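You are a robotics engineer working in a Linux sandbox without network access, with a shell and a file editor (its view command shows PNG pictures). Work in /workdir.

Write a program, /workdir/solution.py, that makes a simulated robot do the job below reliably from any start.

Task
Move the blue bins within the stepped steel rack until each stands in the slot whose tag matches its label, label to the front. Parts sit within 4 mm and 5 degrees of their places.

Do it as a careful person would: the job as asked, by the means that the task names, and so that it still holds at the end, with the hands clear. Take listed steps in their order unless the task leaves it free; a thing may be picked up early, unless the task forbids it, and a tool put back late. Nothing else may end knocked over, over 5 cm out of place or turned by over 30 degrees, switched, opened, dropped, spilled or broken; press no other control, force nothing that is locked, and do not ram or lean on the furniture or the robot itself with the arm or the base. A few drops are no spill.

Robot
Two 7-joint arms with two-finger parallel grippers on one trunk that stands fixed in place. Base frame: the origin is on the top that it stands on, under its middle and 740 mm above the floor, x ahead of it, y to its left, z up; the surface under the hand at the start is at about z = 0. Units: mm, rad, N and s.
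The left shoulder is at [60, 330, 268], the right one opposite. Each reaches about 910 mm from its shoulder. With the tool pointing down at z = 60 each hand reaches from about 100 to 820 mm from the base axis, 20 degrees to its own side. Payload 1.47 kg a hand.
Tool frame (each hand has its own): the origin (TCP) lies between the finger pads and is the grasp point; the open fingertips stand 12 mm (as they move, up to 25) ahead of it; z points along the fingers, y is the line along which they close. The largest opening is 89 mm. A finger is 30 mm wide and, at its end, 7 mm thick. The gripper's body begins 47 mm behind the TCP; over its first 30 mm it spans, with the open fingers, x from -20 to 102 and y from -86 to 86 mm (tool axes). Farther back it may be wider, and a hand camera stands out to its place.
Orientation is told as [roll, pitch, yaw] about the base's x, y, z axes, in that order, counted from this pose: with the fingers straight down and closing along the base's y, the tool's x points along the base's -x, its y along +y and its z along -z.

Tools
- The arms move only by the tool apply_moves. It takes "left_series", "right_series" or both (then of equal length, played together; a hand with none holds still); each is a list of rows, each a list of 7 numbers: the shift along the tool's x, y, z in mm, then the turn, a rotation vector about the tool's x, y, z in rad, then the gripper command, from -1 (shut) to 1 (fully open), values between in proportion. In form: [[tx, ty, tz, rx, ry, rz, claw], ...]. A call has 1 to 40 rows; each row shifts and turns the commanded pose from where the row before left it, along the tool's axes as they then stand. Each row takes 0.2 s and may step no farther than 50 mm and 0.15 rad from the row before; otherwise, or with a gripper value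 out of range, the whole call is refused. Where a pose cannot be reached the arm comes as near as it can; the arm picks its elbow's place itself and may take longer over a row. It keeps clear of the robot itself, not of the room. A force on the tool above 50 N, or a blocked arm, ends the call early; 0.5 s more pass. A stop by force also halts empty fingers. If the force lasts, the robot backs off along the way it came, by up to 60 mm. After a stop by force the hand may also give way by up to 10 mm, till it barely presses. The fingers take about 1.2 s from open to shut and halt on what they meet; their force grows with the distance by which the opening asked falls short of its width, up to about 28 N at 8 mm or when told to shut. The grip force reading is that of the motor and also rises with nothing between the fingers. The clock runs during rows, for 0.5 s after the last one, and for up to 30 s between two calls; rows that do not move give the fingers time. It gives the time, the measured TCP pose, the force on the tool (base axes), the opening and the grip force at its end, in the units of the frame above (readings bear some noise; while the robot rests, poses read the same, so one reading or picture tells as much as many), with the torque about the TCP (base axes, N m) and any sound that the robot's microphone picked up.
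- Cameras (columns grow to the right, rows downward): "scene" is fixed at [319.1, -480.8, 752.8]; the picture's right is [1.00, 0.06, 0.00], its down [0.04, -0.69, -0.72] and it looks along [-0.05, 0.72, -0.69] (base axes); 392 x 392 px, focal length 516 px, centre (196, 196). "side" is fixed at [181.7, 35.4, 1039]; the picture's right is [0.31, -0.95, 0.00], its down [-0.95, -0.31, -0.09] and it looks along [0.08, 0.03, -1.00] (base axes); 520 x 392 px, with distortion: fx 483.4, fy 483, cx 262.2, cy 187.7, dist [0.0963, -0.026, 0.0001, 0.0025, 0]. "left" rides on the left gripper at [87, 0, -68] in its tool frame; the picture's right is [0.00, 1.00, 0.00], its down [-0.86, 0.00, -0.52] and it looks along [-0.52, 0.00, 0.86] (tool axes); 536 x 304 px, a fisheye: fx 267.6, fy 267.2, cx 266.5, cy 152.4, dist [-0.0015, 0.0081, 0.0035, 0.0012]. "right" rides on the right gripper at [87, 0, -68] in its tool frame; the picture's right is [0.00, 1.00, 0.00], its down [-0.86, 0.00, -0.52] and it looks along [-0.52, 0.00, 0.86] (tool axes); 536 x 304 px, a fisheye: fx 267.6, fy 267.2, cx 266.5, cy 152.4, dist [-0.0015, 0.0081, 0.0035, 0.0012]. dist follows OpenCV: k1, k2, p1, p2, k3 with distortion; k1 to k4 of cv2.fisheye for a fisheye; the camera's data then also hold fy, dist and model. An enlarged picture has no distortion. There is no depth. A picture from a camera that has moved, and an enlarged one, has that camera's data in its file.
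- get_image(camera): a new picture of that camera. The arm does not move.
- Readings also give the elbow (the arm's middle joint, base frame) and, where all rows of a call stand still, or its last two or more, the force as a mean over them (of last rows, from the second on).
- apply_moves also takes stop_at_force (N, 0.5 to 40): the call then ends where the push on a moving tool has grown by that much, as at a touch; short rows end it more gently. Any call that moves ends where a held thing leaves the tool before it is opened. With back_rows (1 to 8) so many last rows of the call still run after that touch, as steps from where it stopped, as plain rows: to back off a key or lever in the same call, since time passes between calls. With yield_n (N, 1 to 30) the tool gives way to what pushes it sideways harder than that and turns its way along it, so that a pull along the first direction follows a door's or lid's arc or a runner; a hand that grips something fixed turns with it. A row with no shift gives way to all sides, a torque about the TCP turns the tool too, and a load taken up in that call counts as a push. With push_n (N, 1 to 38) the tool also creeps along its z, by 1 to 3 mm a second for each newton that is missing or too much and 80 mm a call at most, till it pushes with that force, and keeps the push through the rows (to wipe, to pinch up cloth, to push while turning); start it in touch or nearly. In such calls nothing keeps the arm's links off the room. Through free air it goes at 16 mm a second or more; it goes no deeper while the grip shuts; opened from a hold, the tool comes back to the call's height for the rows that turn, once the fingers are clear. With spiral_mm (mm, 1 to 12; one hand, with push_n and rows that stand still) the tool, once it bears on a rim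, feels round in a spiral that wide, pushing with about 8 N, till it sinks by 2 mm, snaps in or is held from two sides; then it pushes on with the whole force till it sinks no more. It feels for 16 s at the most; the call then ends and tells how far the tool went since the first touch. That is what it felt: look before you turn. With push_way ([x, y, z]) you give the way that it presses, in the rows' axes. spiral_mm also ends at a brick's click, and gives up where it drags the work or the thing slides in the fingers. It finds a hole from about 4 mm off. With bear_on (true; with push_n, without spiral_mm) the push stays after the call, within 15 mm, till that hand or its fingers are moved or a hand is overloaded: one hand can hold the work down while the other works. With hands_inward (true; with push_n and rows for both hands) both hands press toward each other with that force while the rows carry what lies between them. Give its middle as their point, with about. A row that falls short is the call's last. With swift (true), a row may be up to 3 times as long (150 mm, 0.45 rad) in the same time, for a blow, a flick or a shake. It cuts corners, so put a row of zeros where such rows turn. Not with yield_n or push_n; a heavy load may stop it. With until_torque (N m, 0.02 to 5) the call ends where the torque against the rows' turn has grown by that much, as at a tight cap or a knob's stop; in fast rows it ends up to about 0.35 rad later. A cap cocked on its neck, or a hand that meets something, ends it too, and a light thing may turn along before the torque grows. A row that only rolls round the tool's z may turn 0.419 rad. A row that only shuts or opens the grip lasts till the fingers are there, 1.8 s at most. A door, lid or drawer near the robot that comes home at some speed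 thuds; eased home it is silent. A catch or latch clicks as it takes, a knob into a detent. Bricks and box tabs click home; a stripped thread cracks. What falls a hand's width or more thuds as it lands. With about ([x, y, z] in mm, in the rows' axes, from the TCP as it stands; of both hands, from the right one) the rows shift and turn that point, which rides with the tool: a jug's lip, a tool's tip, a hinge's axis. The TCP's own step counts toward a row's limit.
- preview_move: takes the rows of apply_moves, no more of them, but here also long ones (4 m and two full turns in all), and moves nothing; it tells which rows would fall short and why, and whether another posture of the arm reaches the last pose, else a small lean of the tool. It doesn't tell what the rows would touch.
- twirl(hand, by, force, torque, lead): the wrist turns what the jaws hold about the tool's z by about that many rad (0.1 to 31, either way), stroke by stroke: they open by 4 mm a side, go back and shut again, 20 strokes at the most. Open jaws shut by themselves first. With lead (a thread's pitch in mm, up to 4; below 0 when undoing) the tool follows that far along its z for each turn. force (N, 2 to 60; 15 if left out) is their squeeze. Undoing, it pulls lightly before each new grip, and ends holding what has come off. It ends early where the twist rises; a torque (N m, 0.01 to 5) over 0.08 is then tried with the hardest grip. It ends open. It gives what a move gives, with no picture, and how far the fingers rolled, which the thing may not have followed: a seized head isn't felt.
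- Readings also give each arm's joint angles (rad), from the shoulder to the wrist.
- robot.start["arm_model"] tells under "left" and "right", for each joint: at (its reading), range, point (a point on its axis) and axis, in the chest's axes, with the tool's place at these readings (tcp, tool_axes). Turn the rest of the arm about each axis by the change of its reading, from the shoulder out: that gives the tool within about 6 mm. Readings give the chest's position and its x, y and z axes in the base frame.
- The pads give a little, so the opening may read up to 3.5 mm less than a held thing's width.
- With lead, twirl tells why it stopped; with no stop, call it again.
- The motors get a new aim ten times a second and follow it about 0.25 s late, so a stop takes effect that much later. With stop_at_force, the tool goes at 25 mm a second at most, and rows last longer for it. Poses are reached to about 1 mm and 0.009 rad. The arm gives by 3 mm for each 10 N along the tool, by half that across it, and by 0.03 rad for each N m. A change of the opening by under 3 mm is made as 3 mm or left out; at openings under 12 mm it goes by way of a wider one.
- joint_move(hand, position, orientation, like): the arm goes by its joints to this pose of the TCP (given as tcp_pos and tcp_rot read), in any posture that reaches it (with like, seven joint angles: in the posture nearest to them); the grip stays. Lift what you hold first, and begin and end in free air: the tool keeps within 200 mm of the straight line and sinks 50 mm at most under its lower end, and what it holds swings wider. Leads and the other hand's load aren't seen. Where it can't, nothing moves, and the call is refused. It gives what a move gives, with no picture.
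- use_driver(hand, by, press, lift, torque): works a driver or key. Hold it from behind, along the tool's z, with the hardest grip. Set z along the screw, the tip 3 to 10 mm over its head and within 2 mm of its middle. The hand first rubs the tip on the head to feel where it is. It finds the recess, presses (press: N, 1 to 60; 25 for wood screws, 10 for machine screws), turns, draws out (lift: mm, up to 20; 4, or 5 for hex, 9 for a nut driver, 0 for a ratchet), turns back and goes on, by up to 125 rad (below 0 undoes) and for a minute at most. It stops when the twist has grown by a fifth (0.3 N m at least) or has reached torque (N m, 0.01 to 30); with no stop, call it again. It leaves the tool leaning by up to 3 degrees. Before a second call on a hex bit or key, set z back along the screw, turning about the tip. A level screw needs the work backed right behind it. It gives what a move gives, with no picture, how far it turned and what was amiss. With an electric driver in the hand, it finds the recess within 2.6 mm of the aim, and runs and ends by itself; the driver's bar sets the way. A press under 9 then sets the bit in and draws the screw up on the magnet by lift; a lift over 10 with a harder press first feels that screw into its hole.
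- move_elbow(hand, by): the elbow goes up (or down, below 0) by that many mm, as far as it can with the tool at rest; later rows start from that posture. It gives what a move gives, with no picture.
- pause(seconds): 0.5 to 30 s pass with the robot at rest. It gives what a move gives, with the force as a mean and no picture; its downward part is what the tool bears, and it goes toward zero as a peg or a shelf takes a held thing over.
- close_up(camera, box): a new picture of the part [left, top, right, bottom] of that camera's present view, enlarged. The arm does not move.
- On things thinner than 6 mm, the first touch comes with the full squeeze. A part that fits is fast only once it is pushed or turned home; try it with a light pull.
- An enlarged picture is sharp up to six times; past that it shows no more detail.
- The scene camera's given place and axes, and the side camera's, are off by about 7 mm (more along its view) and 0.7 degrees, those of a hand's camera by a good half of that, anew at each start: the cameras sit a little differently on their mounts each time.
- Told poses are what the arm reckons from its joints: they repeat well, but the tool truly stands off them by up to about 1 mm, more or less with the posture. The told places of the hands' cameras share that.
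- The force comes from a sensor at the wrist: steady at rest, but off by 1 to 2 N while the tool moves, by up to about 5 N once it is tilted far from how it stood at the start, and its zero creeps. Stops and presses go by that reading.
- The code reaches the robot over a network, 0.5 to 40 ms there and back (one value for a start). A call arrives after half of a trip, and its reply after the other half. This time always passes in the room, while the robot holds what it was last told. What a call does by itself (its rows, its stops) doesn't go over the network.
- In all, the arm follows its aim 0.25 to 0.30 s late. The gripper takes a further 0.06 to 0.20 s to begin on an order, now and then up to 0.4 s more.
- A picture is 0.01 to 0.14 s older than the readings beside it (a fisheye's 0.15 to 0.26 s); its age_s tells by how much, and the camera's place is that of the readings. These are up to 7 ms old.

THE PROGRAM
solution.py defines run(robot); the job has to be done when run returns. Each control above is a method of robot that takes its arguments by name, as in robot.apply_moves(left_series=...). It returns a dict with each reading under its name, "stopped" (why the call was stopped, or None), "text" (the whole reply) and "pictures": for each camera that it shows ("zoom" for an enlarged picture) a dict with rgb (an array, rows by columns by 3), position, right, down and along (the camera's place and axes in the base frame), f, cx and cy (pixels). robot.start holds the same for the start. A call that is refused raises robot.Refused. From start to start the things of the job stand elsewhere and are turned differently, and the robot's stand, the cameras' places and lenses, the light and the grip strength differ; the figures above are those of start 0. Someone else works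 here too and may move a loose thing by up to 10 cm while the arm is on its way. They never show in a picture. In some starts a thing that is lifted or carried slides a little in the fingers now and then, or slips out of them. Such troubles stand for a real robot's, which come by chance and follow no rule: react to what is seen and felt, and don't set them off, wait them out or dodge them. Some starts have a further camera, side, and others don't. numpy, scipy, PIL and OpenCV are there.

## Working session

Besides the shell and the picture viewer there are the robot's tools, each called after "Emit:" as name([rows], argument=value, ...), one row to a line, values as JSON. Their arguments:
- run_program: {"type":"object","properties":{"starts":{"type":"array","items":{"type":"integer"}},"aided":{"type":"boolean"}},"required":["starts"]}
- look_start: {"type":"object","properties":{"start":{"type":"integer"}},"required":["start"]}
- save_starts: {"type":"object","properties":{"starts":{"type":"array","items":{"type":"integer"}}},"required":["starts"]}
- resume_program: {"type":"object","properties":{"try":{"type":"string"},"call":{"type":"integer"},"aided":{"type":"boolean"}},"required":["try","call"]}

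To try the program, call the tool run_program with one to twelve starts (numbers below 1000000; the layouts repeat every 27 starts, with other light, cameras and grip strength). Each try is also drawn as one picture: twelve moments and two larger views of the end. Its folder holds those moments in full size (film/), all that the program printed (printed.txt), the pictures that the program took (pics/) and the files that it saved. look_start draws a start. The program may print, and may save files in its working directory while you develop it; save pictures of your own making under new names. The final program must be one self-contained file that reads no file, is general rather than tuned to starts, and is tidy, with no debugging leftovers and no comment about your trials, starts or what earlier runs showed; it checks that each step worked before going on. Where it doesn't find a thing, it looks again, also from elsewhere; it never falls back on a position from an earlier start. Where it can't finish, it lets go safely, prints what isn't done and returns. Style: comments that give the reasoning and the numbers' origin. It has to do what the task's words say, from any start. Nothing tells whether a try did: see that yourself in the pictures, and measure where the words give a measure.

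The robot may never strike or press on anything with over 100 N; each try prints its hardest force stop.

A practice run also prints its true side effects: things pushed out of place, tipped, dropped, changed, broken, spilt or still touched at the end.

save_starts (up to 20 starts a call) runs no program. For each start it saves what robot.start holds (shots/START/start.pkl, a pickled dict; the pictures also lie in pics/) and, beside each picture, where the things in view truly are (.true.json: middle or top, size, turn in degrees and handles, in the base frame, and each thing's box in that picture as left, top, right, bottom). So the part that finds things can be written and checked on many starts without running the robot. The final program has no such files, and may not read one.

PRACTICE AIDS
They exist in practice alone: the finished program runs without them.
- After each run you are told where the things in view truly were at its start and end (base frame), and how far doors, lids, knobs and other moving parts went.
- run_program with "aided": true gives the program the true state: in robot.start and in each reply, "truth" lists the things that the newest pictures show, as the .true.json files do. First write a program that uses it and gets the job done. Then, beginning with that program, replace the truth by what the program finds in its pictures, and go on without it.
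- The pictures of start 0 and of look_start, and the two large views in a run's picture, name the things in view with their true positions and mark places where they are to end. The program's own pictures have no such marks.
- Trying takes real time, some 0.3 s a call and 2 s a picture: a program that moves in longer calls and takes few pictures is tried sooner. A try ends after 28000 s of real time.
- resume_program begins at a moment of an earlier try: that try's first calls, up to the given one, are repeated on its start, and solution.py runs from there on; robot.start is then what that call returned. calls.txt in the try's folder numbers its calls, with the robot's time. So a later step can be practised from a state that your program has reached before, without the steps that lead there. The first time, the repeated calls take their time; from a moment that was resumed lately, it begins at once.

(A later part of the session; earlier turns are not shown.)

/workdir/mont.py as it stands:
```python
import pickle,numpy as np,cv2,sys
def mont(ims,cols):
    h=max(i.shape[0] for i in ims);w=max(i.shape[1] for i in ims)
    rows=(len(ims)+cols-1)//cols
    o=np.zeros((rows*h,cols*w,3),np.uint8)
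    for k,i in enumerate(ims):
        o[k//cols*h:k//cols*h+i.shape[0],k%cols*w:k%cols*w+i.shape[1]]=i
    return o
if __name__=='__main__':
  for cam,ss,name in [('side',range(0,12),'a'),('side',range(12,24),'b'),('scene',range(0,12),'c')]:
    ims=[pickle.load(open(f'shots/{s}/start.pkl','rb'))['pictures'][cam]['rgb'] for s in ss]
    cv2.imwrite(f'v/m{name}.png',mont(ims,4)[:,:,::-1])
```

View /workdir/v/a.png

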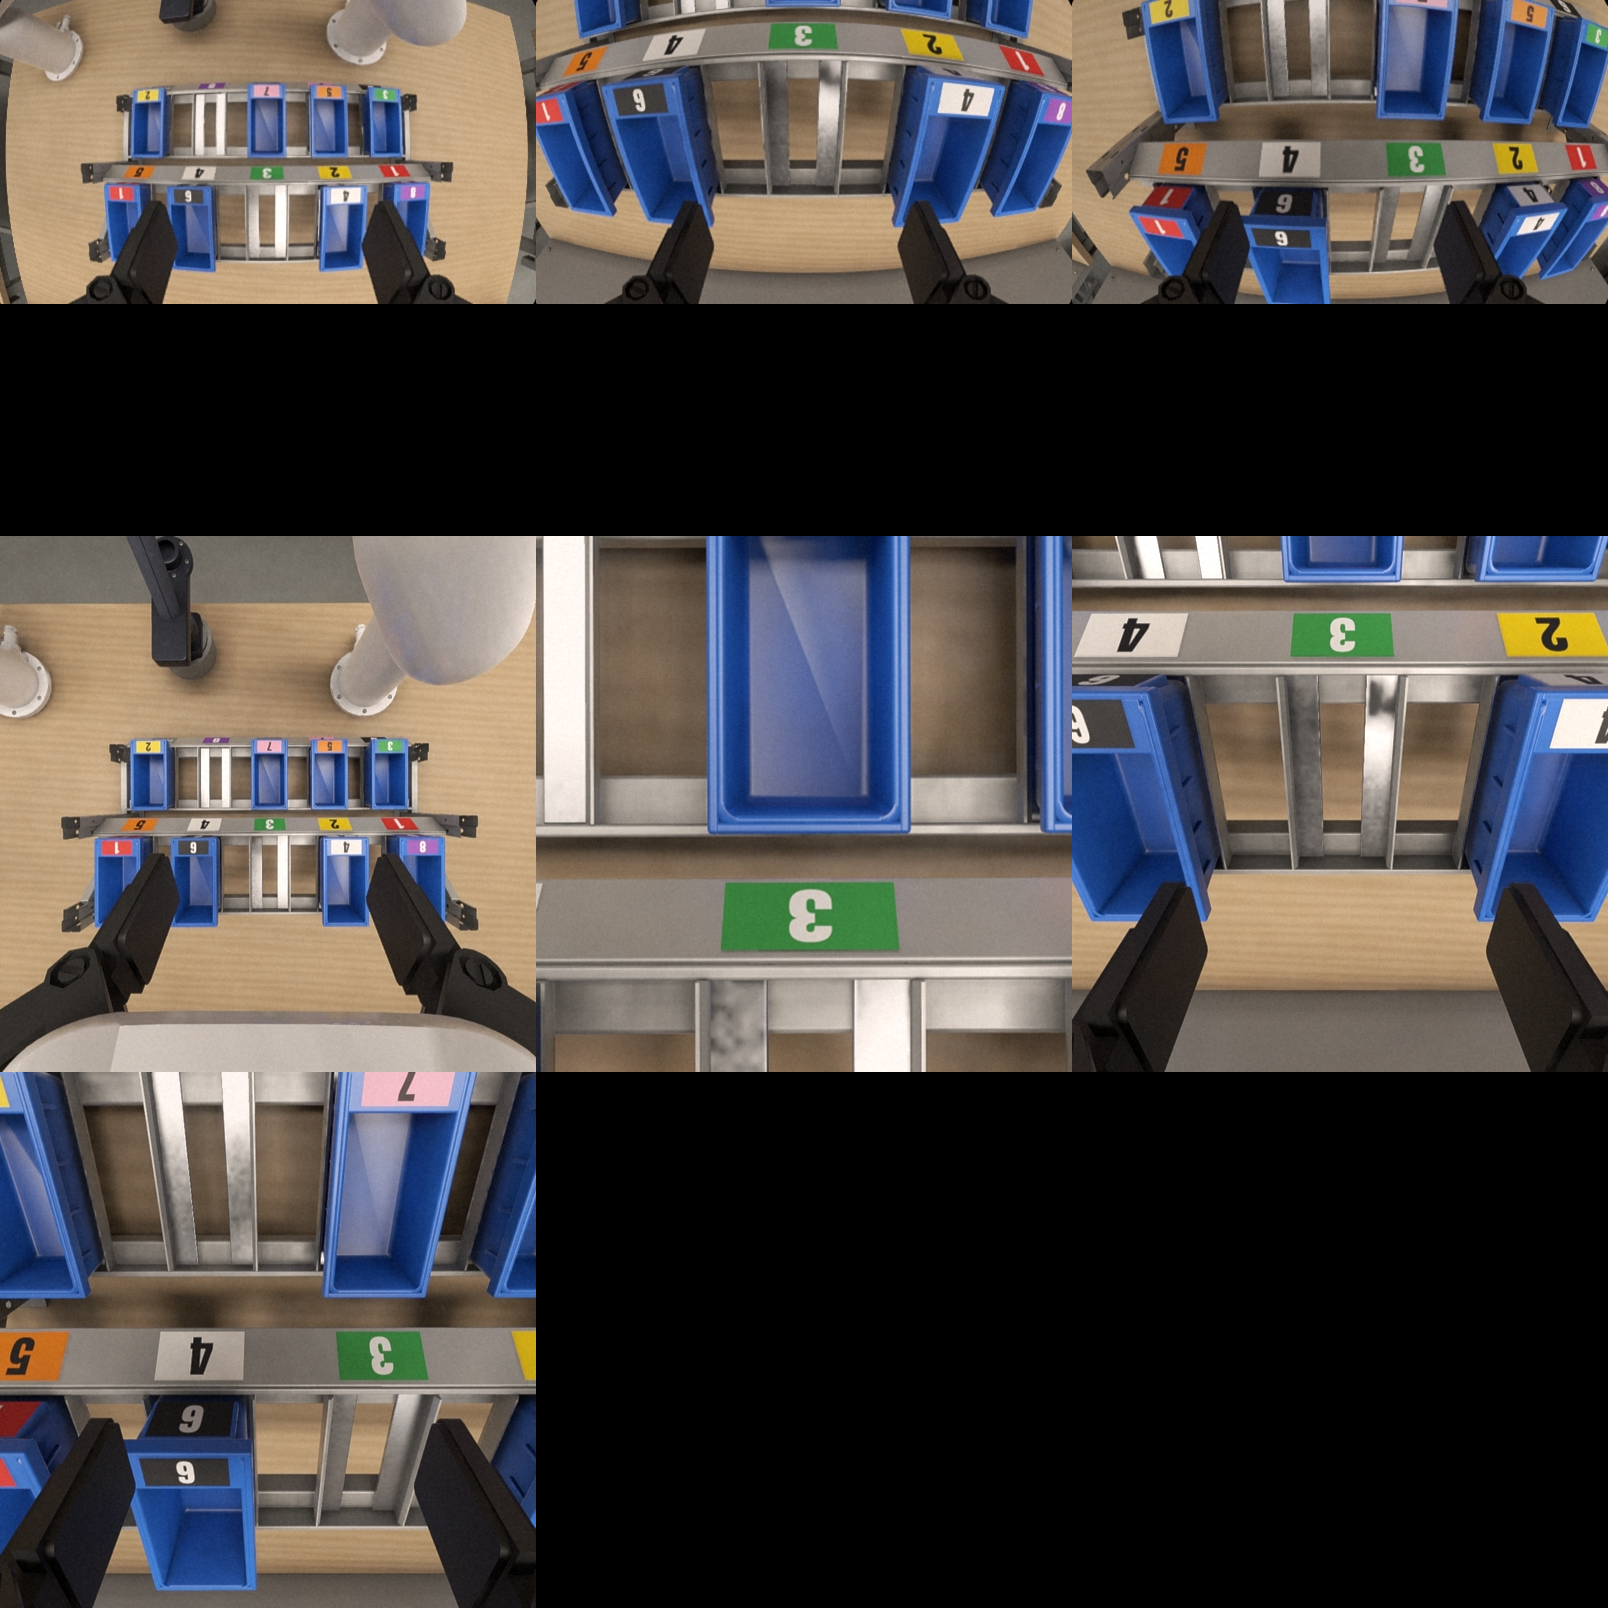

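```bash
cd /workdir; cat > kin.py <<'E'
import numpy as np, pickle
from scipy.spatial.transform import Rotation as Rot
from scipy.optimize import least_squares
R0=np.diag([-1.,1,-1])
def Rof(rpy): return Rot.from_euler('xyz',rpy).as_matrix()@R0
def fk(m,q):
    R=np.eye(3);t=np.zeros(3);P=[]
    for i in range(7):
        p=np.array(m['point'][i]);P.append(R@p+t+[0,0,268])
        Ri=Rot.from_rotvec(np.array(m['axis'][i])*(q[i]-m['at'][i])).as_matrix()
        t=t+R@(p-Ri@p);R=R@Ri
    return R@m['tcp']+t+[0,0,268],R@np.array(m['tool_axes']).T,np.array(P)
def ik(m,p,R,q0,q3=None):
    lo,hi=np.array(m['range']).T
    def f(q):
        a,B,_=fk(m,q)
        return np.r_[a-p,300*Rot.from_matrix(B@R.T).as_rotvec(),.3*(q-q0),0 if q3 is None else 30*(q[2]-q3)]
    r=least_squares(f,np.clip(q0,lo+.01,hi-.01),bounds=(lo,hi))
    return r.x,np.linalg.norm(r.fun[:6])
if __name__=='__main__':
    np.set_printoptions(precision=2,suppress=True,linewidth=200)
    m=pickle.load(open('shots/1/start.pkl','rb'))['arm_model']['left']
    for p in [[242,342,75],[242,342,220],[242,246,75],[388,342,160],[388,-42,160],[192,-192,75],[192,192,75],[192,192,220],[338,-192,160],[192,0,75],[330,150,300]]:
        for q3 in [0,-.2,-.5]:
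            q,e=ik(m,np.array(p),R0,np.array(m['at']),q3)
            print(p,q,round(e,1),fk(m,q)[2][3])
E
python3 kin.py; python3 -c "
import pickle
for s in range(40):
    d=pickle.load(open(f'shots/{s}/start.pkl','rb'));print(s,d['left_joint angles'],d['right_joint angles'],d['pictures']['left']['f'],d['pictures']['left']['rgb'].shape,d['pictures']['left'].get('model'))
"
```

```text
[242, 342, 75] [ 0.08 -0.86 -0.22  3.16 -0.22  0.87 -3.05] 10.6 [-128.01  356.17  497.36]
[242, 342, 75] [ 0.13 -0.88 -0.32  3.16 -0.32  0.88 -3.  ] 9.6 [-130.38  372.12  492.98]
[242, 342, 75] [ 0.32 -0.98 -0.61  3.16 -0.62  0.98 -2.81] 4.9 [-139.47  427.67  466.26]
[242, 342, 220] [ 0.13 -1.15 -0.14  2.85 -0.13  1.44 -3.05] 0.9 [-183.03  367.83  435.76]
[242, 342, 220] [ 0.21 -1.16 -0.2   2.85 -0.18  1.45 -2.99] 0.0 [-180.53  391.7   432.23]
[242, 342, 220] [ 0.69 -1.32 -0.5   2.81 -0.48  1.61 -2.61] 0.0 [-134.47  522.22  385.78]
[242, 246, 75] [ 0.43 -0.79 -0.    3.15 -0.    0.78 -2.71] 0.0 [-95.26 401.7  511.7 ]
[242, 246, 75] [ 0.56 -0.8  -0.2   3.15 -0.2   0.79 -2.58] 0.0 [-81.68 430.65 509.73]
[242, 246, 75] [ 0.76 -0.84 -0.5   3.13 -0.5   0.85 -2.39] 0.0 [-59.06 476.9  497.96]
[388, 342, 160] [ 0.23 -0.41 -0.25  2.64 -0.14  0.91 -3.05] 3.5 [ -5.76 358.63 556.95]
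[388, 342, 160] [ 0.26 -0.41 -0.29  2.63 -0.15  0.91 -3.05] 1.2 [ -5.33 362.55 556.63]
[388, 342, 160] [ 0.47 -0.45 -0.5   2.63 -0.26  0.93 -2.97] 0.0 [ -4.55 391.41 552.07]
[388, -42, 160] [ 0.85  0.16 -0.    2.05  0.    0.93 -2.29] 0.0 [125.32 255.96 548.87]
[388, -42, 160] [ 1.04  0.16 -0.2   2.05  0.04  0.93 -2.32] 0.0 [118.9  250.26 548.73]
[388, -42, 160] [ 1.33  0.18 -0.5   2.05  0.11  0.94 -2.37] 0.0 [108.23 240.59 547.85]
[192, -192, 75] [ 1.32  0.42 -0.    1.95  0.    0.77 -1.82] 0.0 [101.27 166.94 513.65]
[192, -192, 75] [ 1.51  0.43 -0.2   1.95  0.12  0.77 -1.9 ] 0.0 [ 80.9  161.76 512.73]
[192, -192, 75] [ 1.78  0.48 -0.5   1.94  0.31  0.8  -2.03] 0.0 [ 47.64 153.17 507.19]
[192, 192, 75] [ 0.81 -0.82 -0.    3.16 -0.    0.82 -2.33] 5.4 [-63.87 459.55 505.71]
[192, 192, 75] [ 0.96 -0.84 -0.24  3.16 -0.24  0.83 -2.18] 4.4 [-35.98 488.11 501.29]
[192, 192, 75] [ 1.13 -0.91 -0.52  3.16 -0.52  0.9  -2.  ] 0.8 [ -4.05 525.18 483.49]
[192, 192, 220] [ 0.81 -1.09 -0.    2.84 -0.    1.4  -2.33] 0.0 [-102.99  500.44  449.71]
[192, 192, 220] [ 1.08 -1.11 -0.2   2.83 -0.18  1.42 -2.13] 0.0 [-45.12 546.38 443.4 ]
[192, 192, 220] [ 1.53 -1.26 -0.5   2.8  -0.47  1.56 -1.77] 0.0 [ 75.15 596.06 400.72]
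[338, -192, 160] [ 1.08  0.47 -0.    1.61  0.    1.06 -2.06] 0.0 [143.95 172.43 506.24]
[338, -192, 160] [ 1.24  0.47 -0.2   1.61  0.1   1.07 -2.13] 0.0 [127.33 163.36 505.34]
[338, -192, 160] [ 1.48  0.52 -0.5   1.61  0.27  1.09 -2.23] 0.0 [101.08 148.12 500.09]
[192, 0, 75] [ 1.19 -0.09 -0.    2.65  0.    0.59 -1.95] 0.0 [ 69.54 306.23 564.61]
[192, 0, 75] [ 1.39 -0.09 -0.2   2.65 -0.03  0.59 -1.93] 0.0 [ 74.68 308.29 564.56]
[192, 0, 75] [ 1.68 -0.1  -0.5   2.65 -0.09  0.59 -1.89] 0.0 [ 83.33 311.75 564.24]
[330, 150, 300] [ 0.59 -0.53 -0.    2.32  0.    1.35 -2.55] 0.0 [-25.44 387.01 547.44]
[330, 150, 300] [ 0.84 -0.54 -0.2   2.32 -0.11  1.35 -2.45] 0.0 [ -3.48 416.99 545.56]
[330, 150, 300] [ 1.25 -0.62 -0.5   2.31 -0.29  1.4  -2.26] 0.0 [ 41.3  464.37 533.01]
0 [-0.855, -0.604, 0.314, 2.011, 0.178, 1.71, 2.571] [0.799, 0.169, 0.113, 1.395, -0.019, 1.578, -2.232] 267.6 (304, 536, 3) fisheye
1 [1.185, -0.634, -0.468, 2.042, -0.272, 1.679, -2.372] [0.939, -0.309, -0.269, 2.08, -0.084, 1.361, -2.445] 267.6 (304, 536, 3) fisheye
2 [1.127, -0.759, -0.449, 2.185, -0.304, 1.66, -2.377] [0.119, 0.215, 0.497, 1.449, -0.101, 1.504, -2.529] 267.6 (304, 536, 3) fisheye
3 [-0.719, -0.26, 0.188, 1.953, 0.049, 1.443, 2.597] [0.887, -0.023, 0.087, 1.524, 0.002, 1.641, -2.166] 267.6 (304, 536, 3) fisheye
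4 [1.108, -0.571, -0.422, 1.997, -0.225, 1.672, -2.416] [0.829, -0.251, -0.157, 1.852, -0.038, 1.536, -2.463] 267.6 (304, 536, 3) fisheye
5 [-0.433, -0.283, 0.218, 2.075, 0.063, 1.344, 2.902] [0.787, -0.251, -0.119, 1.974, -0.03, 1.417, -2.464] 267.6 (304, 536, 3) fisheye
6 [-0.618, -0.37, 0.068, 2.077, 0.026, 1.436, 2.585] [0.806, 0.112, 0.077, 1.623, -0.009, 1.408, -2.257] 267.6 (304, 536, 3) fisheye
7 [1.415, -0.806, -0.803, 2.208, -0.55, 1.562, -2.344] [0.993, -0.424, -0.333, 1.946, -0.136, 1.597, -2.459] 267.6 (304, 536, 3) fisheye
8 [1.107, -0.836, -0.646, 2.295, -0.463, 1.569, -2.501] [0.752, -0.237, -0.08, 2.0, -0.021, 1.379, -2.464] 267.6 (304, 536, 3) fisheye
9 [-0.958, -0.286, 0.428, 1.99, 0.12, 1.415, 2.578] [0.719, 0.072, 0.105, 1.419, -0.007, 1.653, -2.318] 267.6 (304, 536, 3) fisheye
10 [1.089, -0.614, -0.436, 2.194, -0.248, 1.517, -2.405] [1.065, -0.496, -0.415, 2.192, -0.195, 1.414, -2.416] 267.6 (304, 536, 3) fisheye
11 [1.388, -0.897, -0.759, 2.213, -0.571, 1.651, -2.339] [0.827, -0.257, -0.159, 1.855, -0.042, 1.541, -2.468] 267.6 (304, 536, 3) fisheye
12 [-0.691, -0.644, 0.234, 2.239, 0.14, 1.534, 2.632] [0.564, 0.185, 0.164, 1.501, -0.03, 1.457, -2.412] 267.6 (304, 536, 3) fisheye
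13 [1.075, -0.44, -0.389, 1.887, -0.164, 1.665, -2.438] [0.976, -0.342, -0.309, 2.07, -0.103, 1.4, -2.442] 267.6 (304, 536, 3) fisheye
14 [1.124, -0.871, -0.405, 2.115, -0.318, 1.841, -2.375] [0.726, -0.314, 0.08, 1.89, 0.024, 1.566, -2.339] 267.6 (304, 536, 3) fisheye
15 [-0.853, -0.686, 0.405, 2.217, 0.253, 1.571, 2.608] [0.895, -0.051, 0.084, 1.682, 0.003, 1.51, -2.162] 267.6 (304, 536, 3) fisheye
16 [1.208, -0.538, -0.492, 2.058, -0.244, 1.569, -2.367] [0.97, -0.361, -0.309, 2.079, -0.11, 1.408, -2.443] 267.6 (304, 536, 3) fisheye
17 [1.087, -0.871, -0.616, 2.271, -0.459, 1.634, -2.512] [0.747, -0.288, 0.079, 1.885, 0.023, 1.545, -2.32] 267.6 (304, 536, 3) fisheye
18 [1.33, -0.731, -0.731, 2.117, -0.463, 1.607, -2.417] [0.974, -0.351, -0.305, 1.934, -0.103, 1.545, -2.45] 267.6 (304, 536, 3) fisheye
19 [1.461, -0.761, -0.81, 1.836, -0.545, 1.843, -2.492] [0.66, -0.199, -0.002, 1.719, -0.002, 1.621, -2.485] 267.6 (304, 536, 3) fisheye
20 [1.471, -0.75, -0.775, 2.032, -0.504, 1.681, -2.353] [0.833, -0.271, -0.176, 1.787, -0.049, 1.621, -2.482] 267.6 (304, 536, 3) fisheye
21 [0.965, -0.843, -0.559, 2.285, -0.407, 1.614, -2.588] [0.763, -0.239, 0.079, 1.761, 0.019, 1.618, -2.3] 267.6 (304, 536, 3) fisheye
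22 [1.419, -0.824, -0.792, 2.192, -0.552, 1.593, -2.339] [0.963, -0.347, -0.297, 2.037, -0.098, 1.436, -2.442] 267.6 (304, 536, 3) fisheye
23 [-0.648, -0.478, 0.422, 2.208, 0.194, 1.381, 2.836] [0.663, -0.124, 0.061, 1.864, 0.007, 1.401, -2.419] 267.6 (304, 536, 3) fisheye
24 [0.639, -0.428, -0.276, 2.149, -0.115, 1.405, -2.738] [1.126, -0.504, -0.443, 2.075, -0.209, 1.531, -2.4] 267.6 (304, 536, 3) fisheye
25 [1.164, -0.672, -0.62, 2.039, -0.372, 1.67, -2.525] [0.789, -0.262, -0.127, 1.904, -0.031, 1.499, -2.473] 267.6 (304, 536, 3) fisheye
26 [1.304, -0.873, -0.48, 2.072, -0.377, 1.861, -2.274] [0.443, 0.096, 0.216, 1.539, -0.021, 1.508, -2.482] 267.6 (304, 536, 3) fisheye
27 [-0.637, -0.511, 0.164, 2.14, 0.08, 1.506, 2.642] [0.609, 0.229, 0.148, 1.443, -0.033, 1.475, -2.384] 267.6 (304, 536, 3) fisheye
28 [1.094, -0.621, -0.431, 2.138, -0.246, 1.581, -2.409] [1.044, -0.463, -0.396, 2.187, -0.176, 1.391, -2.423] 267.6 (304, 536, 3) fisheye
29 [1.127, -0.822, -0.422, 2.128, -0.316, 1.782, -2.379] [0.642, -0.157, 0.061, 1.897, 0.01, 1.401, -2.44] 267.6 (304, 536, 3) fisheye
30 [-0.913, -0.742, 0.398, 2.14, 0.267, 1.696, 2.562] [0.593, 0.197, 0.147, 1.573, -0.03, 1.374, -2.4] 267.6 (304, 536, 3) fisheye
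31 [1.103, -0.621, -0.415, 2.002, -0.241, 1.716, -2.417] [1.047, -0.473, -0.405, 2.218, -0.185, 1.367, -2.421] 267.6 (304, 536, 3) fisheye
32 [1.311, -0.805, -0.679, 2.073, -0.475, 1.728, -2.423] [0.932, -0.298, -0.257, 2.018, -0.075, 1.412, -2.443] 267.6 (304, 536, 3) fisheye
33 [-0.817, -0.527, 0.204, 2.009, 0.103, 1.649, 2.51] [0.874, -0.072, 0.08, 1.628, 0.005, 1.585, -2.189] 267.6 (304, 536, 3) fisheye
34 [1.112, -0.592, -0.429, 2.049, -0.234, 1.639, -2.409] [0.946, -0.353, -0.284, 2.009, -0.098, 1.475, -2.456] 267.6 (304, 536, 3) fisheye
35 [1.443, -0.885, -0.733, 2.098, -0.557, 1.751, -2.325] [0.768, -0.246, 0.082, 1.836, 0.019, 1.552, -2.295] 267.6 (304, 536, 3) fisheye
36 [-0.703, -0.367, 0.33, 2.117, 0.119, 1.374, 2.724] [0.869, -0.073, 0.079, 1.606, 0.005, 1.607, -2.194] 267.6 (304, 536, 3) fisheye
37 [1.059, -0.464, -0.387, 2.011, -0.169, 1.566, -2.431] [1.127, -0.499, -0.443, 2.08, -0.208, 1.52, -2.398] 267.6 (304, 536, 3) fisheye
38 [-1.695, -0.328, 0.588, 1.988, 0.182, 1.431, 1.984] [0.71, -0.3, 0.103, 1.904, 0.03, 1.534, -2.332] 267.6 (304, 536, 3) fisheye
39 [-0.829, -0.405, 0.197, 2.117, 0.079, 1.426, 2.482] [0.522, 0.175, 0.202, 1.524, -0.035, 1.447, -2.416] 267.6 (304, 536, 3) fisheye
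```

```bash
cd /workdir; cat > base_dev.py <<'E'
import numpy as np, pickle, os
from scipy.spatial.transform import Rotation as Rot
from scipy.optimize import least_squares
np.set_printoptions(precision=2,suppress=True,linewidth=200)
R0=np.diag([-1.,1,-1])
def Rof(rpy): return Rot.from_euler('xyz',rpy).as_matrix()@R0
def fk(m,q):
    R=np.eye(3);t=np.zeros(3)
    for i in range(7):
        p=np.array(m['point'][i])
        Ri=Rot.from_rotvec(np.array(m['axis'][i])*(q[i]-m['at'][i])).as_matrix()
        t=t+R@(p-Ri@p);R=R@Ri
    return R@m['tcp']+t+[0,0,268],R@np.array(m['tool_axes']).T
def ik(m,p,R,q0,q3=None):
    lo,hi=np.array(m['range']).T
    def f(q):
        a,B=fk(m,q)
        return np.r_[a-p,300*Rot.from_matrix(B@R.T).as_rotvec(),.3*(q-q0),0 if q3 is None else 3*(q[2]-q3)]
    r=least_squares(f,np.clip(q0,lo+.1,hi-.1),bounds=(lo+.05,hi-.05))
    return r.x,np.linalg.norm(r.fun[:6])
D=[]
class Arm:
    def __init__(s,robot,h):
        s.r=robot;s.h=h;s.p=np.array(robot.start[h+'_tcp_pos']);s.R=Rof(robot.start[h+'_tcp_rot']);s.g=1.;s.o=robot.start
    def rows(s,p,R,step=40):
        p=np.array(p,float);rv=Rot.from_matrix(s.R.T@R).as_rotvec()
        n=int(max(1,np.ceil(np.linalg.norm(p-s.p)/step),np.ceil(np.linalg.norm(rv)/.14)))
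        out=[];Rc=s.R
        for i in range(n):
            out.append([*(Rc.T@(p-s.p)/n),*(rv/n),s.g]);Rc=Rc@Rot.from_rotvec(rv/n).as_matrix()
        return [[float(v) for v in r] for r in out]
    def rep(s,p,rpy,o):
        s.o=o
        print('%.1f'%o['time_s'],np.array(p),'->',o[s.h+'_tcp_pos'],o[s.h+'_tcp_rot'],o[s.h+'_joint angles'],'w',o[s.h+'_gripper_width'],o[s.h+'_finger_force'],'F',o[s.h+'_ft_force'],o[s.h+'_moment'],o['stopped'],[(k,o[k]) for k in o if k not in s.r.start and 'joints allow' not in k])
    def go(s,p,rpy,step=40,still=0,**k):
        R=Rof(rpy)
        o=s.r.apply_moves(**{s.h+'_series':s.rows(p,R,step)+[[0,0,0,0,0,0,s.g]]*still},**k)
        s.p=np.array(p,float);s.R=R
        s.rep(p,rpy,o)
        if o['stopped'] or np.linalg.norm(s.p-o[s.h+'_tcp_pos'])>4:
            s.p=np.array(o[s.h+'_tcp_pos']);s.R=Rof(o[s.h+'_tcp_rot'])
        return o
    def jm(s,p,rpy,q3=-.5,q7=-2.4):
        q,e=ik(s.r.start['arm_model'][s.h],np.array(p),Rof(rpy),np.array([1,-.6,-.4,2.1,-.2,1.6,q7]),q3)
        print('ik',q,e)
        try: o=s.r.joint_move(hand=s.h,position=[float(v) for v in p],orientation=[float(v) for v in rpy],like=q.tolist())
        except s.r.Refused as e:
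            print('refused',p,rpy,e);return None
        s.p=np.array(p,float);s.R=Rof(rpy);s.rep(p,rpy,o);return o
    def pic(s,name,box=None):
        o=s.r.get_image(camera=s.h) if box is None else s.r.close_up(camera=s.h,box=box)
        p=list(o['pictures'].values())[0]
        D.append(dict(name=name,hand=s.h,pic=p,truth=o.get('truth'),pos=s.o[s.h+'_tcp_pos'],rot=s.o[s.h+'_tcp_rot'],w=s.o[s.h+'_gripper_width']))
        return o
E
cat base_dev.py > solution.py; cat >> solution.py <<'E'
def run(robot):
    try: main(robot)
    finally: pickle.dump(D,open('D.pkl','wb'))
def main(robot):
    L=Arm(robot,'left');Rr=Arm(robot,'right')
    c=np.array([t['centre'] for t in robot.start['truth']]);x0=c[:,0].min();y0=(c[:,1].max()+c[:,1].min())/2
    Rr.go([380,-480,380],[0,0,0])
    L.go([L.p[0],L.p[1],400],[0,0,0])
    L.jm([x0+100,y0,420],[0,.54,0]);o=L.pic('ov');print(o.keys())
    slot=lambda r,k:np.array([x0+146*r,y0+192-96*k,85+83*r])
    P=[0,.2,0]
    for a,b in [((0,0),(1,2)),((1,3),(0,0)),((1,1),(1,3)),((0,4),(1,1)),((1,0),(0,3)),((1,4),(1,0)),((0,1),(1,4)),((0,2),(0,1))]:
        A=slot(*a);B=slot(*b);print('MOVE',a,b)
        L.g=.8
        L.go([A[0],A[1],260],P,still=1);L.pic('above')
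        L.go(A+[0,0,35],P,still=1);L.pic('pre')
        L.go(A+[0,0,-8],P,step=15,still=1);L.pic('open')
        L.g=-1;L.go(L.p,P,still=1);L.pic('shut')
        L.go(A+[0,0,12],P,step=10)
        L.go([A[0],A[1],235],P,still=1);L.pic('lift')
        L.go([B[0],B[1],235],P)
        L.go(B+[0,0,12],P,still=1);o=L.pic('ins')
        print([t for t in o['truth'] if np.linalg.norm(np.array(t['centre'])-L.p)<50])
        L.go(B+[0,0,-10],P,step=3,stop_at_force=4)
        L.g=.8;L.go(L.p,P,still=1)
        L.go([B[0],B[1],260],P,still=1);L.pic('after')
E
```

```text
(no output)
```

Emit:
run_program(starts=[0], aided=true)

```text
start 0: the program ran to its end; ended at 147 s after 148 calls; force stops 0; side effects: none; picture: runs/005_start0/film.png
truly, at the start (base frame, mm): numbered bin middle [388.0, -42.0, 143.0], turned -90.0 degrees; numbered bin middle [242.0, -42.0, 60.0], turned -90.0 degrees; numbered bin middle [242.0, 342.0, 60.0], turned -90.0 degrees; numbered bin middle [388.0, 246.0, 143.0], turned -90.0 degrees; numbered bin middle [242.0, 246.0, 60.0], turned -90.0 degrees; numbered bin middle [388.0, 54.0, 143.0], turned -90.0 degrees; numbered bin middle [242.0, 150.0, 60.0], turned -90.0 degrees; numbered bin middle [388.0, 342.0, 143.0], turned -90.0 degrees
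truly, at the end (base frame, mm): numbered bin middle [389.0, 341.0, 143.0], turned -90.0 degrees; numbered bin middle [387.0, 245.0, 143.0], turned -90.0 degrees; numbered bin middle [388.0, 150.0, 143.0], turned -90.0 degrees; numbered bin middle [388.0, 54.0, 143.0], turned -90.0 degrees; numbered bin middle [388.0, -43.0, 143.0], turned -90.0 degrees; numbered bin middle [242.0, 342.0, 60.0], turned -90.0 degrees; numbered bin middle [242.0, 246.0, 60.0], turned -90.0 degrees; numbered bin middle [243.0, 55.0, 60.0], turned -90.0 degrees
, 150.2, 259.1] [-0.001, 0.196, 0.0] [0.674, -0.644, -0.005, 2.496, 0.12, 1.443, -2.496] w 80.4 0.0 F [0.0, 0.0, 0.5] [0.0, -0.02, -0.01] None []
133.4 [242. 150. 120.] -> [242.0, 150.4, 120.0] [0.0, 0.199, 0.0] [0.695, -0.466, -0.01, 2.794, 0.147, 0.972, -2.548] w 80.4 0.1 F [0.0, 0.1, 0.7] [-0.01, -0.03, -0.01] None []
134.8 [242. 150.  77.] -> [241.9, 150.7, 76.7] [-0.002, 0.197, 0.0] [0.709, -0.337, -0.016, 2.848, 0.171, 0.791, -2.578] w 80.4 0.0 F [0.1, 0.1, 0.5] [-0.02, -0.01, -0.01] None []
136.8 [242. 150.  77.] -> [241.9, 150.7, 76.9] [-0.002, 0.197, 0.0] [0.709, -0.339, -0.016, 2.848, 0.171, 0.791, -2.578] w 57.6 27.4 F [-0.1, 0.3, 0.5] [-0.03, -0.02, 0.0] None [('left_mean force', [-0.11, 0.2, 0.61]), ('right_mean force', [-0.2, -0.02, -0.25])]
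137.8 [242. 150.  97.] -> [241.9, 150.6, 96.5] [-0.002, 0.197, 0.0] [0.703, -0.403, -0.016, 2.827, 0.157, 0.874, -2.562] w 57.6 27.1 F [-0.4, 0.3, -0.2] [-0.04, -0.08, -0.01] None []
139.3 [242. 150. 235.] -> [241.5, 150.6, 235.0] [-0.002, 0.197, 0.0] [0.696, -0.637, -0.023, 2.562, 0.113, 1.372, -2.494] w 57.6 26.7 F [-0.2, 0.2, -0.1] [-0.03, -0.05, 0.0] None []
140.5 [242. 246. 235.] -> [241.0, 246.8, 234.1] [-0.002, 0.197, 0.002] [0.588, -0.85, -0.185, 2.667, -0.047, 1.492, -2.655] w 57.6 27.3 F [-0.2, 0.0, -0.1] [0.0, -0.05, 0.0] None []
142.0 [242. 246.  97.] -> [241.8, 246.3, 97.1] [-0.002, 0.197, 0.0] [0.571, -0.644, -0.243, 2.969, -0.084, 0.988, -2.7] w 57.6 26.6 F [-0.1, 0.2, 0.1] [-0.02, -0.05, 0.0] None []
[{'name': 'numbered bin', 'centre': [242.0, 246.0, 81.0], 'size': [58.0, 112.0, 50.0], 'yaw': -90.0, 'tilt': 0, 'foot_top_z': [55.0, 106.0]}]
144.4 [242. 246.  75.] -> [241.4, 245.9, 76.7] [-0.002, 0.197, 0.0] [0.578, -0.571, -0.258, 2.997, -0.084, 0.887, -2.709] w 57.6 26.9 F [0.0, 0.0, 0.9] [-0.04, -0.02, 0.0] stopped in row 8 (left hand): the force on the tool changed by as much as was asked; the commanded pose now lies on the row's line, as far along as the tool got [('stopped in row 8 (left hand)', "the force on the tool changed by as much as was asked; the commanded pose now lies on the row's line, as far along as the tool got")]
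145.3 [241.4 245.9  76.7] -> [241.4, 245.9, 76.7] [-0.002, 0.197, 0.0] [0.578, -0.571, -0.258, 2.997, -0.084, 0.887, -2.709] w 80.4 0.1 F [-0.1, 0.1, 0.7] [-0.02, -0.04, 0.0] None []
147.0 [242. 246. 260.] -> [242.5, 245.8, 260.6] [-0.002, 0.199, 0.0] [0.602, -0.843, -0.183, 2.587, -0.042, 1.566, -2.648] w 80.4 0.1 F [-0.1, 0.3, 0.5] [-0.04, -0.03, 0.0] None []
```

```bash
cd /workdir; cut -c1-230 runs/005_start0/printed.txt | sed -n '1,32p;56,85p'; python3 -c "
from mont import *
D=pickle.load(open('runs/005_start0/D.pkl','rb'))
cv2.imwrite('v/a.png',mont([d['pic']['rgb'][:,:,::-1] for d in D[:15]],3))
"
```

```text
3.5 [ 380 -480  380] -> [379.9, -480.4, 379.3] [0.002, 0.0, 0.0] [0.894, -0.782, -0.82, 1.96, -0.55, 1.747, -3.004] w 88.7 0.0 F [-0.2, 0.4, -0.1] [-0.04, -0.03, 0.0] None []
4.2 [338.  431.2 400. ] -> [338.1, 431.9, 399.5] [0.0, 0.0, -0.002] [-0.852, -0.618, 0.316, 2.061, 0.182, 1.674, 2.567] w 88.7 0.0 F [-0.2, 0.0, 0.1] [0.01, -0.02, 0.0] None []
ik [ 0.91 -0.03 -0.5   1.52  0.23  2.14 -2.66] 0.0009389196123837043
10.8 [342. 150. 420.] -> [342.2, 149.9, 420.1] [-0.003, 0.538, 0.004] [0.634, -0.031, -0.236, 1.522, 0.236, 2.136, -2.662] w 88.7 0.1 F [0.0, 0.1, 0.4] [0.0, -0.02, 0.0] None []
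dict_keys(['stopped', 'text', 'taken', 'truth', 'pictures'])
MOVE (0, 0) (1, 2)
13.0 [242. 342. 260.] -> [241.7, 341.3, 259.5] [0.0, 0.2, 0.002] [0.501, -0.969, -0.374, 2.604, -0.244, 1.667, -2.829] w 80.1 0.1 F [-0.1, 0.0, 0.3] [-0.01, -0.01, 0.0] None []
14.7 [242. 342. 120.] -> [241.4, 341.8, 120.0] [0.0, 0.2, 0.002] [0.456, -0.871, -0.552, 2.948, -0.414, 1.23, -2.831] w 80.1 0.0 F [0.1, 0.0, 0.2] [-0.01, 0.0, 0.01] None []
16.0 [242. 342.  77.] -> [241.7, 342.1, 77.4] [0.0, 0.2, 0.0] [0.456, -0.733, -0.63, 3.016, -0.478, 1.028, -2.834] w 80.1 0.1 F [-0.1, 0.1, 0.3] [0.0, -0.02, 0.01] None []
18.1 [242. 342.  77.] -> [241.6, 342.1, 77.4] [0.0, 0.202, 0.0] [0.456, -0.733, -0.63, 3.016, -0.478, 1.028, -2.834] w 57.6 26.9 F [-0.4, 0.1, 0.6] [-0.03, -0.03, 0.01] None [('left_mean force', [-0.24, 0.11, 0.5]), ('right_mean f
19.0 [242. 342.  97.] -> [241.9, 341.7, 97.3] [0.0, 0.202, 0.0] [0.456, -0.805, -0.593, 2.986, -0.449, 1.127, -2.833] w 57.6 27.5 F [-0.1, -0.1, -0.6] [0.01, -0.01, 0.0] None []
20.5 [242. 342. 235.] -> [241.8, 341.5, 235.3] [0.0, 0.202, 0.0] [0.508, -0.977, -0.407, 2.67, -0.274, 1.609, -2.819] w 57.6 27.3 F [-0.4, 0.1, -0.5] [-0.01, -0.05, 0.0] None []
22.5 [388. 150. 235.] -> [387.8, 149.2, 234.2] [0.002, 0.202, 0.0] [0.805, -0.185, -0.332, 2.187, 0.033, 1.311, -2.669] w 57.6 26.8 F [-0.1, -0.1, -0.4] [0.01, -0.03, 0.0] None []
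23.6 [388. 150. 180.] -> [387.8, 149.8, 179.5] [0.0, 0.2, 0.0] [0.798, -0.127, -0.335, 2.292, 0.054, 1.15, -2.698] w 57.6 27.0 F [-0.4, -0.1, -0.4] [0.01, -0.06, 0.01] None []
[{'name': 'numbered bin', 'centre': [388.0, 150.0, 162.0], 'size': [58.0, 112.0, 50.0], 'yaw': -90.0, 'tilt': 0, 'foot_top_z': [137.0, 187.0]}]
25.9 [388. 150. 158.] -> [387.6, 150.1, 160.5] [0.0, 0.202, 0.0] [0.794, -0.099, -0.335, 2.325, 0.065, 1.093, -2.712] w 57.6 27.4 F [-0.2, 0.0, 0.8] [0.0, -0.03, 0.01] stopped in row 8 (left hand): the force on the tool changed by
26.8 [387.6 150.1 160.5] -> [387.6, 150.1, 160.4] [0.0, 0.202, 0.0] [0.794, -0.099, -0.335, 2.325, 0.065, 1.093, -2.712] w 80.4 0.1 F [-0.2, -0.1, 0.3] [0.01, -0.04, 0.01] None []
28.2 [388. 150. 260.] -> [386.9, 150.2, 260.0] [0.0, 0.2, 0.0] [0.784, -0.206, -0.309, 2.133, 0.031, 1.384, -2.663] w 80.4 0.1 F [-0.3, -0.1, -0.1] [0.01, -0.03, -0.01] None []
MOVE (1, 3) (0, 0)
29.6 [388.  54. 260.] -> [386.9, 53.8, 259.6] [0.0, 0.202, 0.0] [0.853, -0.03, -0.213, 1.96, 0.115, 1.374, -2.532] w 80.4 0.0 F [-0.2, 0.0, 0.0] [0.01, -0.03, 0.0] None []
30.8 [388.  54. 203.] -> [387.7, 53.7, 203.3] [0.0, 0.202, 0.0] [0.843, 0.014, -0.206, 2.075, 0.131, 1.218, -2.559] w 80.4 0.1 F [-0.4, 0.1, 0.2] [-0.02, -0.06, 0.01] None []
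32.1 [388.  54. 160.] -> [387.7, 54.2, 159.9] [0.0, 0.202, 0.0] [0.836, 0.066, -0.197, 2.145, 0.148, 1.098, -2.583] w 80.4 0.0 F [-0.4, 0.0, 0.2] [0.0, -0.07, 0.01] None []
34.4 [388.  54. 160.] -> [387.7, 54.2, 160.0] [0.0, 0.202, 0.0] [0.836, 0.066, -0.197, 2.147, 0.148, 1.098, -2.583] w 57.6 27.4 F [-0.5, 0.0, 0.6] [0.01, -0.07, 0.01] None [('left_mean force', [-0.4, -0.01, 0.42]), ('right_mean fo
35.4 [388.  54. 180.] -> [387.5, 54.0, 179.9] [0.0, 0.202, 0.0] [0.833, 0.04, -0.194, 2.115, 0.14, 1.154, -2.571] w 57.6 26.7 F [-0.4, 0.0, -0.5] [0.0, -0.05, 0.0] None []
36.5 [388.  54. 235.] -> [387.2, 53.8, 235.4] [0.0, 0.202, 0.0] [0.824, -0.014, -0.185, 2.014, 0.122, 1.307, -2.543] w 57.6 27.7 F [-0.2, -0.2, -0.4] [0.03, -0.04, -0.01] None []
39.0 [242. 342. 235.] -> [240.9, 341.5, 235.2] [0.0, 0.202, 0.0] [0.536, -0.991, -0.424, 2.672, -0.286, 1.618, -2.798] w 57.6 27.5 F [-0.3, -0.1, -0.4] [0.02, -0.06, -0.01] None []
40.5 [242. 342.  97.] -> [241.7, 341.9, 96.8] [0.0, 0.197, 0.0] [0.49, -0.829, -0.635, 2.988, -0.485, 1.141, -2.803] w 57.6 27.6 F [-0.3, 0.0, -0.3] [0.0, -0.06, 0.0] None []
[{'name': 'numbered bin', 'centre': [242.0, 341.0, 80.0], 'size': [58.0, 112.0, 50.0], 'yaw': -90.0, 'tilt': 0, 'foot_top_z': [55.0, 105.0]}]
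42.9 [242. 342.  75.] -> [241.9, 341.9, 77.0] [0.0, 0.201, 0.0] [0.494, -0.75, -0.679, 3.012, -0.517, 1.04, -2.805] w 57.6 27.2 F [-0.2, 0.1, 1.0] [-0.03, 0.0, 0.01] stopped in row 8 (left hand): the force on the tool changed by a
43.9 [241.9 341.9  77. ] -> [241.9, 342.0, 76.9] [0.0, 0.201, 0.0] [0.494, -0.75, -0.679, 3.012, -0.517, 1.04, -2.805] w 80.4 0.1 F [-0.4, 0.2, 0.2] [-0.03, -0.06, 0.01] None []
45.6 [242. 342. 260.] -> [240.6, 341.9, 260.2] [0.0, 0.199, 0.0] [0.557, -0.993, -0.407, 2.602, -0.269, 1.684, -2.789] w 80.4 0.0 F [-0.3, 0.1, -0.1] [-0.01, -0.04, 0.0] None []
MOVE (1, 1) (1, 3)
77.7 [387.8 245.7 159.8] -> [387.9, 245.7, 159.8] [-0.002, 0.197, 0.0] [0.75, -0.23, -0.51, 2.431, -0.066, 1.103, -2.843] w 80.4 0.0 F [-0.5, 0.3, 0.2] [-0.04, -0.08, 0.0] None []
79.0 [388. 246. 260.] -> [387.9, 246.3, 260.0] [-0.002, 0.197, 0.0] [0.74, -0.342, -0.457, 2.229, -0.087, 1.41, -2.8] w 80.4 0.1 F [-0.4, 0.1, 0.0] [-0.02, -0.07, -0.01] None []
MOVE (1, 0) (0, 3)
80.3 [388. 342. 260.] -> [387.3, 342.3, 259.5] [-0.004, 0.197, 0.0] [0.639, -0.41, -0.578, 2.253, -0.194, 1.44, -2.974] w 80.4 0.1 F [-0.2, 0.1, 0.0] [-0.01, -0.04, -0.01] None []
81.5 [388. 342. 203.] -> [387.8, 342.0, 203.1] [-0.002, 0.199, 0.0] [0.637, -0.358, -0.614, 2.377, -0.197, 1.267, -2.99] w 80.4 0.0 F [-0.4, 0.3, 0.4] [-0.04, -0.07, 0.0] None []
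82.8 [388. 342. 160.] -> [387.7, 342.3, 160.4] [-0.002, 0.197, 0.0] [0.639, -0.293, -0.648, 2.457, -0.185, 1.127, -3.012] w 80.4 0.0 F [-0.1, 0.2, 0.1] [-0.03, -0.03, 0.0] None []
84.9 [388. 342. 160.] -> [387.6, 342.2, 160.2] [-0.002, 0.197, 0.0] [0.639, -0.293, -0.648, 2.457, -0.185, 1.127, -3.012] w 57.6 27.1 F [-0.2, 0.2, 0.4] [-0.03, -0.02, 0.0] None [('left_mean force', [-0.27, 0.15, 0.32]), ('right_m
85.8 [388. 342. 180.] -> [387.4, 342.0, 180.5] [-0.002, 0.197, 0.0] [0.634, -0.33, -0.628, 2.424, -0.194, 1.194, -3.0] w 57.6 26.8 F [-0.3, 0.3, -0.6] [-0.04, -0.05, 0.0] None []
87.0 [388. 342. 235.] -> [387.2, 342.0, 235.3] [-0.002, 0.197, 0.0] [0.628, -0.393, -0.585, 2.311, -0.195, 1.368, -2.981] w 57.6 26.6 F [-0.1, 0.2, -0.7] [-0.03, -0.03, -0.01] None []
89.5 [242.  54. 235.] -> [241.1, 54.3, 235.0] [-0.004, 0.197, 0.0] [0.929, -0.382, -0.038, 2.384, 0.148, 1.265, -2.3] w 57.6 27.5 F [-0.1, 0.3, -0.5] [-0.04, -0.03, 0.0] None []
91.0 [242.  54.  97.] -> [241.8, 54.9, 97.4] [-0.002, 0.197, 0.0] [0.939, -0.157, -0.035, 2.611, 0.206, 0.819, -2.389] w 58.0 27.2 F [-0.4, 0.2, -0.4] [-0.02, -0.07, 0.0] None []
[{'name': 'numbered bin', 'centre': [243.0, 55.0, 70.0], 'size': [58.0, 112.0, 50.0], 'yaw': -90.0, 'tilt': 1, 'foot_top_z': [44.0, 96.0]}]
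92.5 [242.  54.  75.] -> [242.1, 54.6, 88.2] [-0.002, 0.199, 0.0] [0.939, -0.129, -0.035, 2.615, 0.215, 0.791, -2.398] w 58.0 27.5 F [-0.3, 0.5, 1.1] [0.01, 0.03, -0.01] stopped in row 5 (left hand): the force on the tool changed 
93.5 [242.1  54.6  88.2] -> [242.1, 54.5, 88.1] [-0.002, 0.199, 0.0] [0.939, -0.129, -0.035, 2.615, 0.216, 0.791, -2.4] w 79.6 0.1 F [-0.4, 0.2, 0.4] [-0.04, -0.07, 0.0] None []
95.2 [242.  54. 260.] -> [241.3, 53.7, 259.8] [-0.002, 0.199, 0.0] [0.915, -0.394, -0.026, 2.321, 0.148, 1.34, -2.295] w 79.6 0.0 F [-0.3, 0.3, -0.1] [-0.04, -0.06, 0.0] None []
MOVE (1, 4) (1, 0)
96.9 [388. -42. 260.] -> [387.8, -43.0, 259.8] [0.002, 0.202, 0.0] [0.853, 0.188, -0.077, 1.7, 0.155, 1.403, -2.403] w 79.6 0.0 F [-0.3, 0.3, 0.2] [-0.04, -0.05, 0.0] None []
98.1 [388. -42. 203.] -> [387.3, -42.9, 202.6] [0.002, 0.202, -0.002] [0.845, 0.222, -0.063, 1.82, 0.162, 1.25, -2.423] w 79.6 0.1 F [-0.3, 0.1, 0.4] [-0.02, -0.06, -0.01] None []
99.4 [388. -42. 160.] -> [387.4, -42.1, 159.9] [0.002, 0.202, 0.0] [0.838, 0.262, -0.052, 1.892, 0.171, 1.138, -2.44] w 79.6 0.1 F [-0.3, 0.0, 0.4] [0.01, -0.07, -0.01] None []
101.2 [388. -42. 160.] -> [387.4, -42.1, 160.2] [0.004, 0.201, 0.0] [0.838, 0.262, -0.052, 1.892, 0.169, 1.14, -2.438] w 57.6 27.7 F [-0.4, 0.0, 0.6] [0.01, -0.06, -0.01] None [('left_mean force', [-0.3, -0.03, 0.6]), ('right_mean
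102.1 [388. -42. 180.] -> [388.0, -42.6, 179.7] [0.002, 0.201, 0.0] [0.834, 0.241, -0.051, 1.862, 0.164, 1.189, -2.431] w 57.6 27.6 F [-0.3, 0.2, -0.5] [-0.02, -0.06, -0.01] None []
103.2 [388. -42. 235.] -> [387.4, -42.4, 235.0] [0.004, 0.202, 0.0] [0.822, 0.197, -0.042, 1.759, 0.152, 1.335, -2.407] w 57.6 27.4 F [-0.2, 0.0, -0.5] [0.0, -0.04, -0.01] None []
105.8 [388. 342. 235.] -> [387.4, 341.5, 236.4] [0.002, 0.202, 0.0] [0.504, -0.361, -0.475, 2.307, -0.154, 1.365, -3.023] w 57.6 27.1 F [-0.2, 0.0, -0.1] [0.01, -0.05, -0.01] None []
106.9 [388. 342. 180.] -> [387.6, 341.8, 181.4] [0.004, 0.201, 0.0] [0.503, -0.298, -0.503, 2.419, -0.15, 1.194, -3.039] w 57.6 27.0 F [-0.2, 0.1, -0.3] [-0.02, -0.04, -0.01] None []
[{'name': 'numbered bin', 'centre': [388.0, 341.0, 164.0], 'size': [58.0, 112.0, 50.0], 'yaw': -90.0, 'tilt': 0, 'foot_top_z': [139.0, 189.0]}]
109.1 [388. 342. 158.] -> [387.9, 341.6, 160.1] [0.004, 0.202, 0.0] [0.504, -0.264, -0.513, 2.456, -0.143, 1.124, -3.047] w 57.6 27.1 F [-0.6, 0.2, 2.4] [0.02, -0.01, 0.02] None []
110.6 [388. 342. 158.] -> [387.8, 341.4, 158.9] [0.004, 0.202, 0.0] [0.504, -0.262, -0.515, 2.457, -0.141, 1.121, -3.049] w 80.4 0.0 F [-0.1, 0.2, 0.4] [-0.03, -0.03, -0.01] None [('left_mean force', [-0.25, 0.12, 0.87]), ('right_
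111.9 [388. 342. 260.] -> [386.6, 341.3, 261.6] [0.004, 0.201, 0.002] [0.501, -0.379, -0.457, 2.25, -0.152, 1.44, -3.018] w 80.4 0.0 F [0.0, 0.2, 0.4] [-0.03, -0.02, -0.01] None []
MOVE (0, 1) (1, 4)
113.7 [242. 246. 260.] -> [241.4, 245.6, 260.5] [0.004, 0.201, 0.0] [0.562, -0.836, -0.15, 2.587, -0.024, 1.567, -2.669] w 80.4 0.0 F [-0.1, 0.1, 0.4] [-0.02, -0.03, -0.01] None []
```

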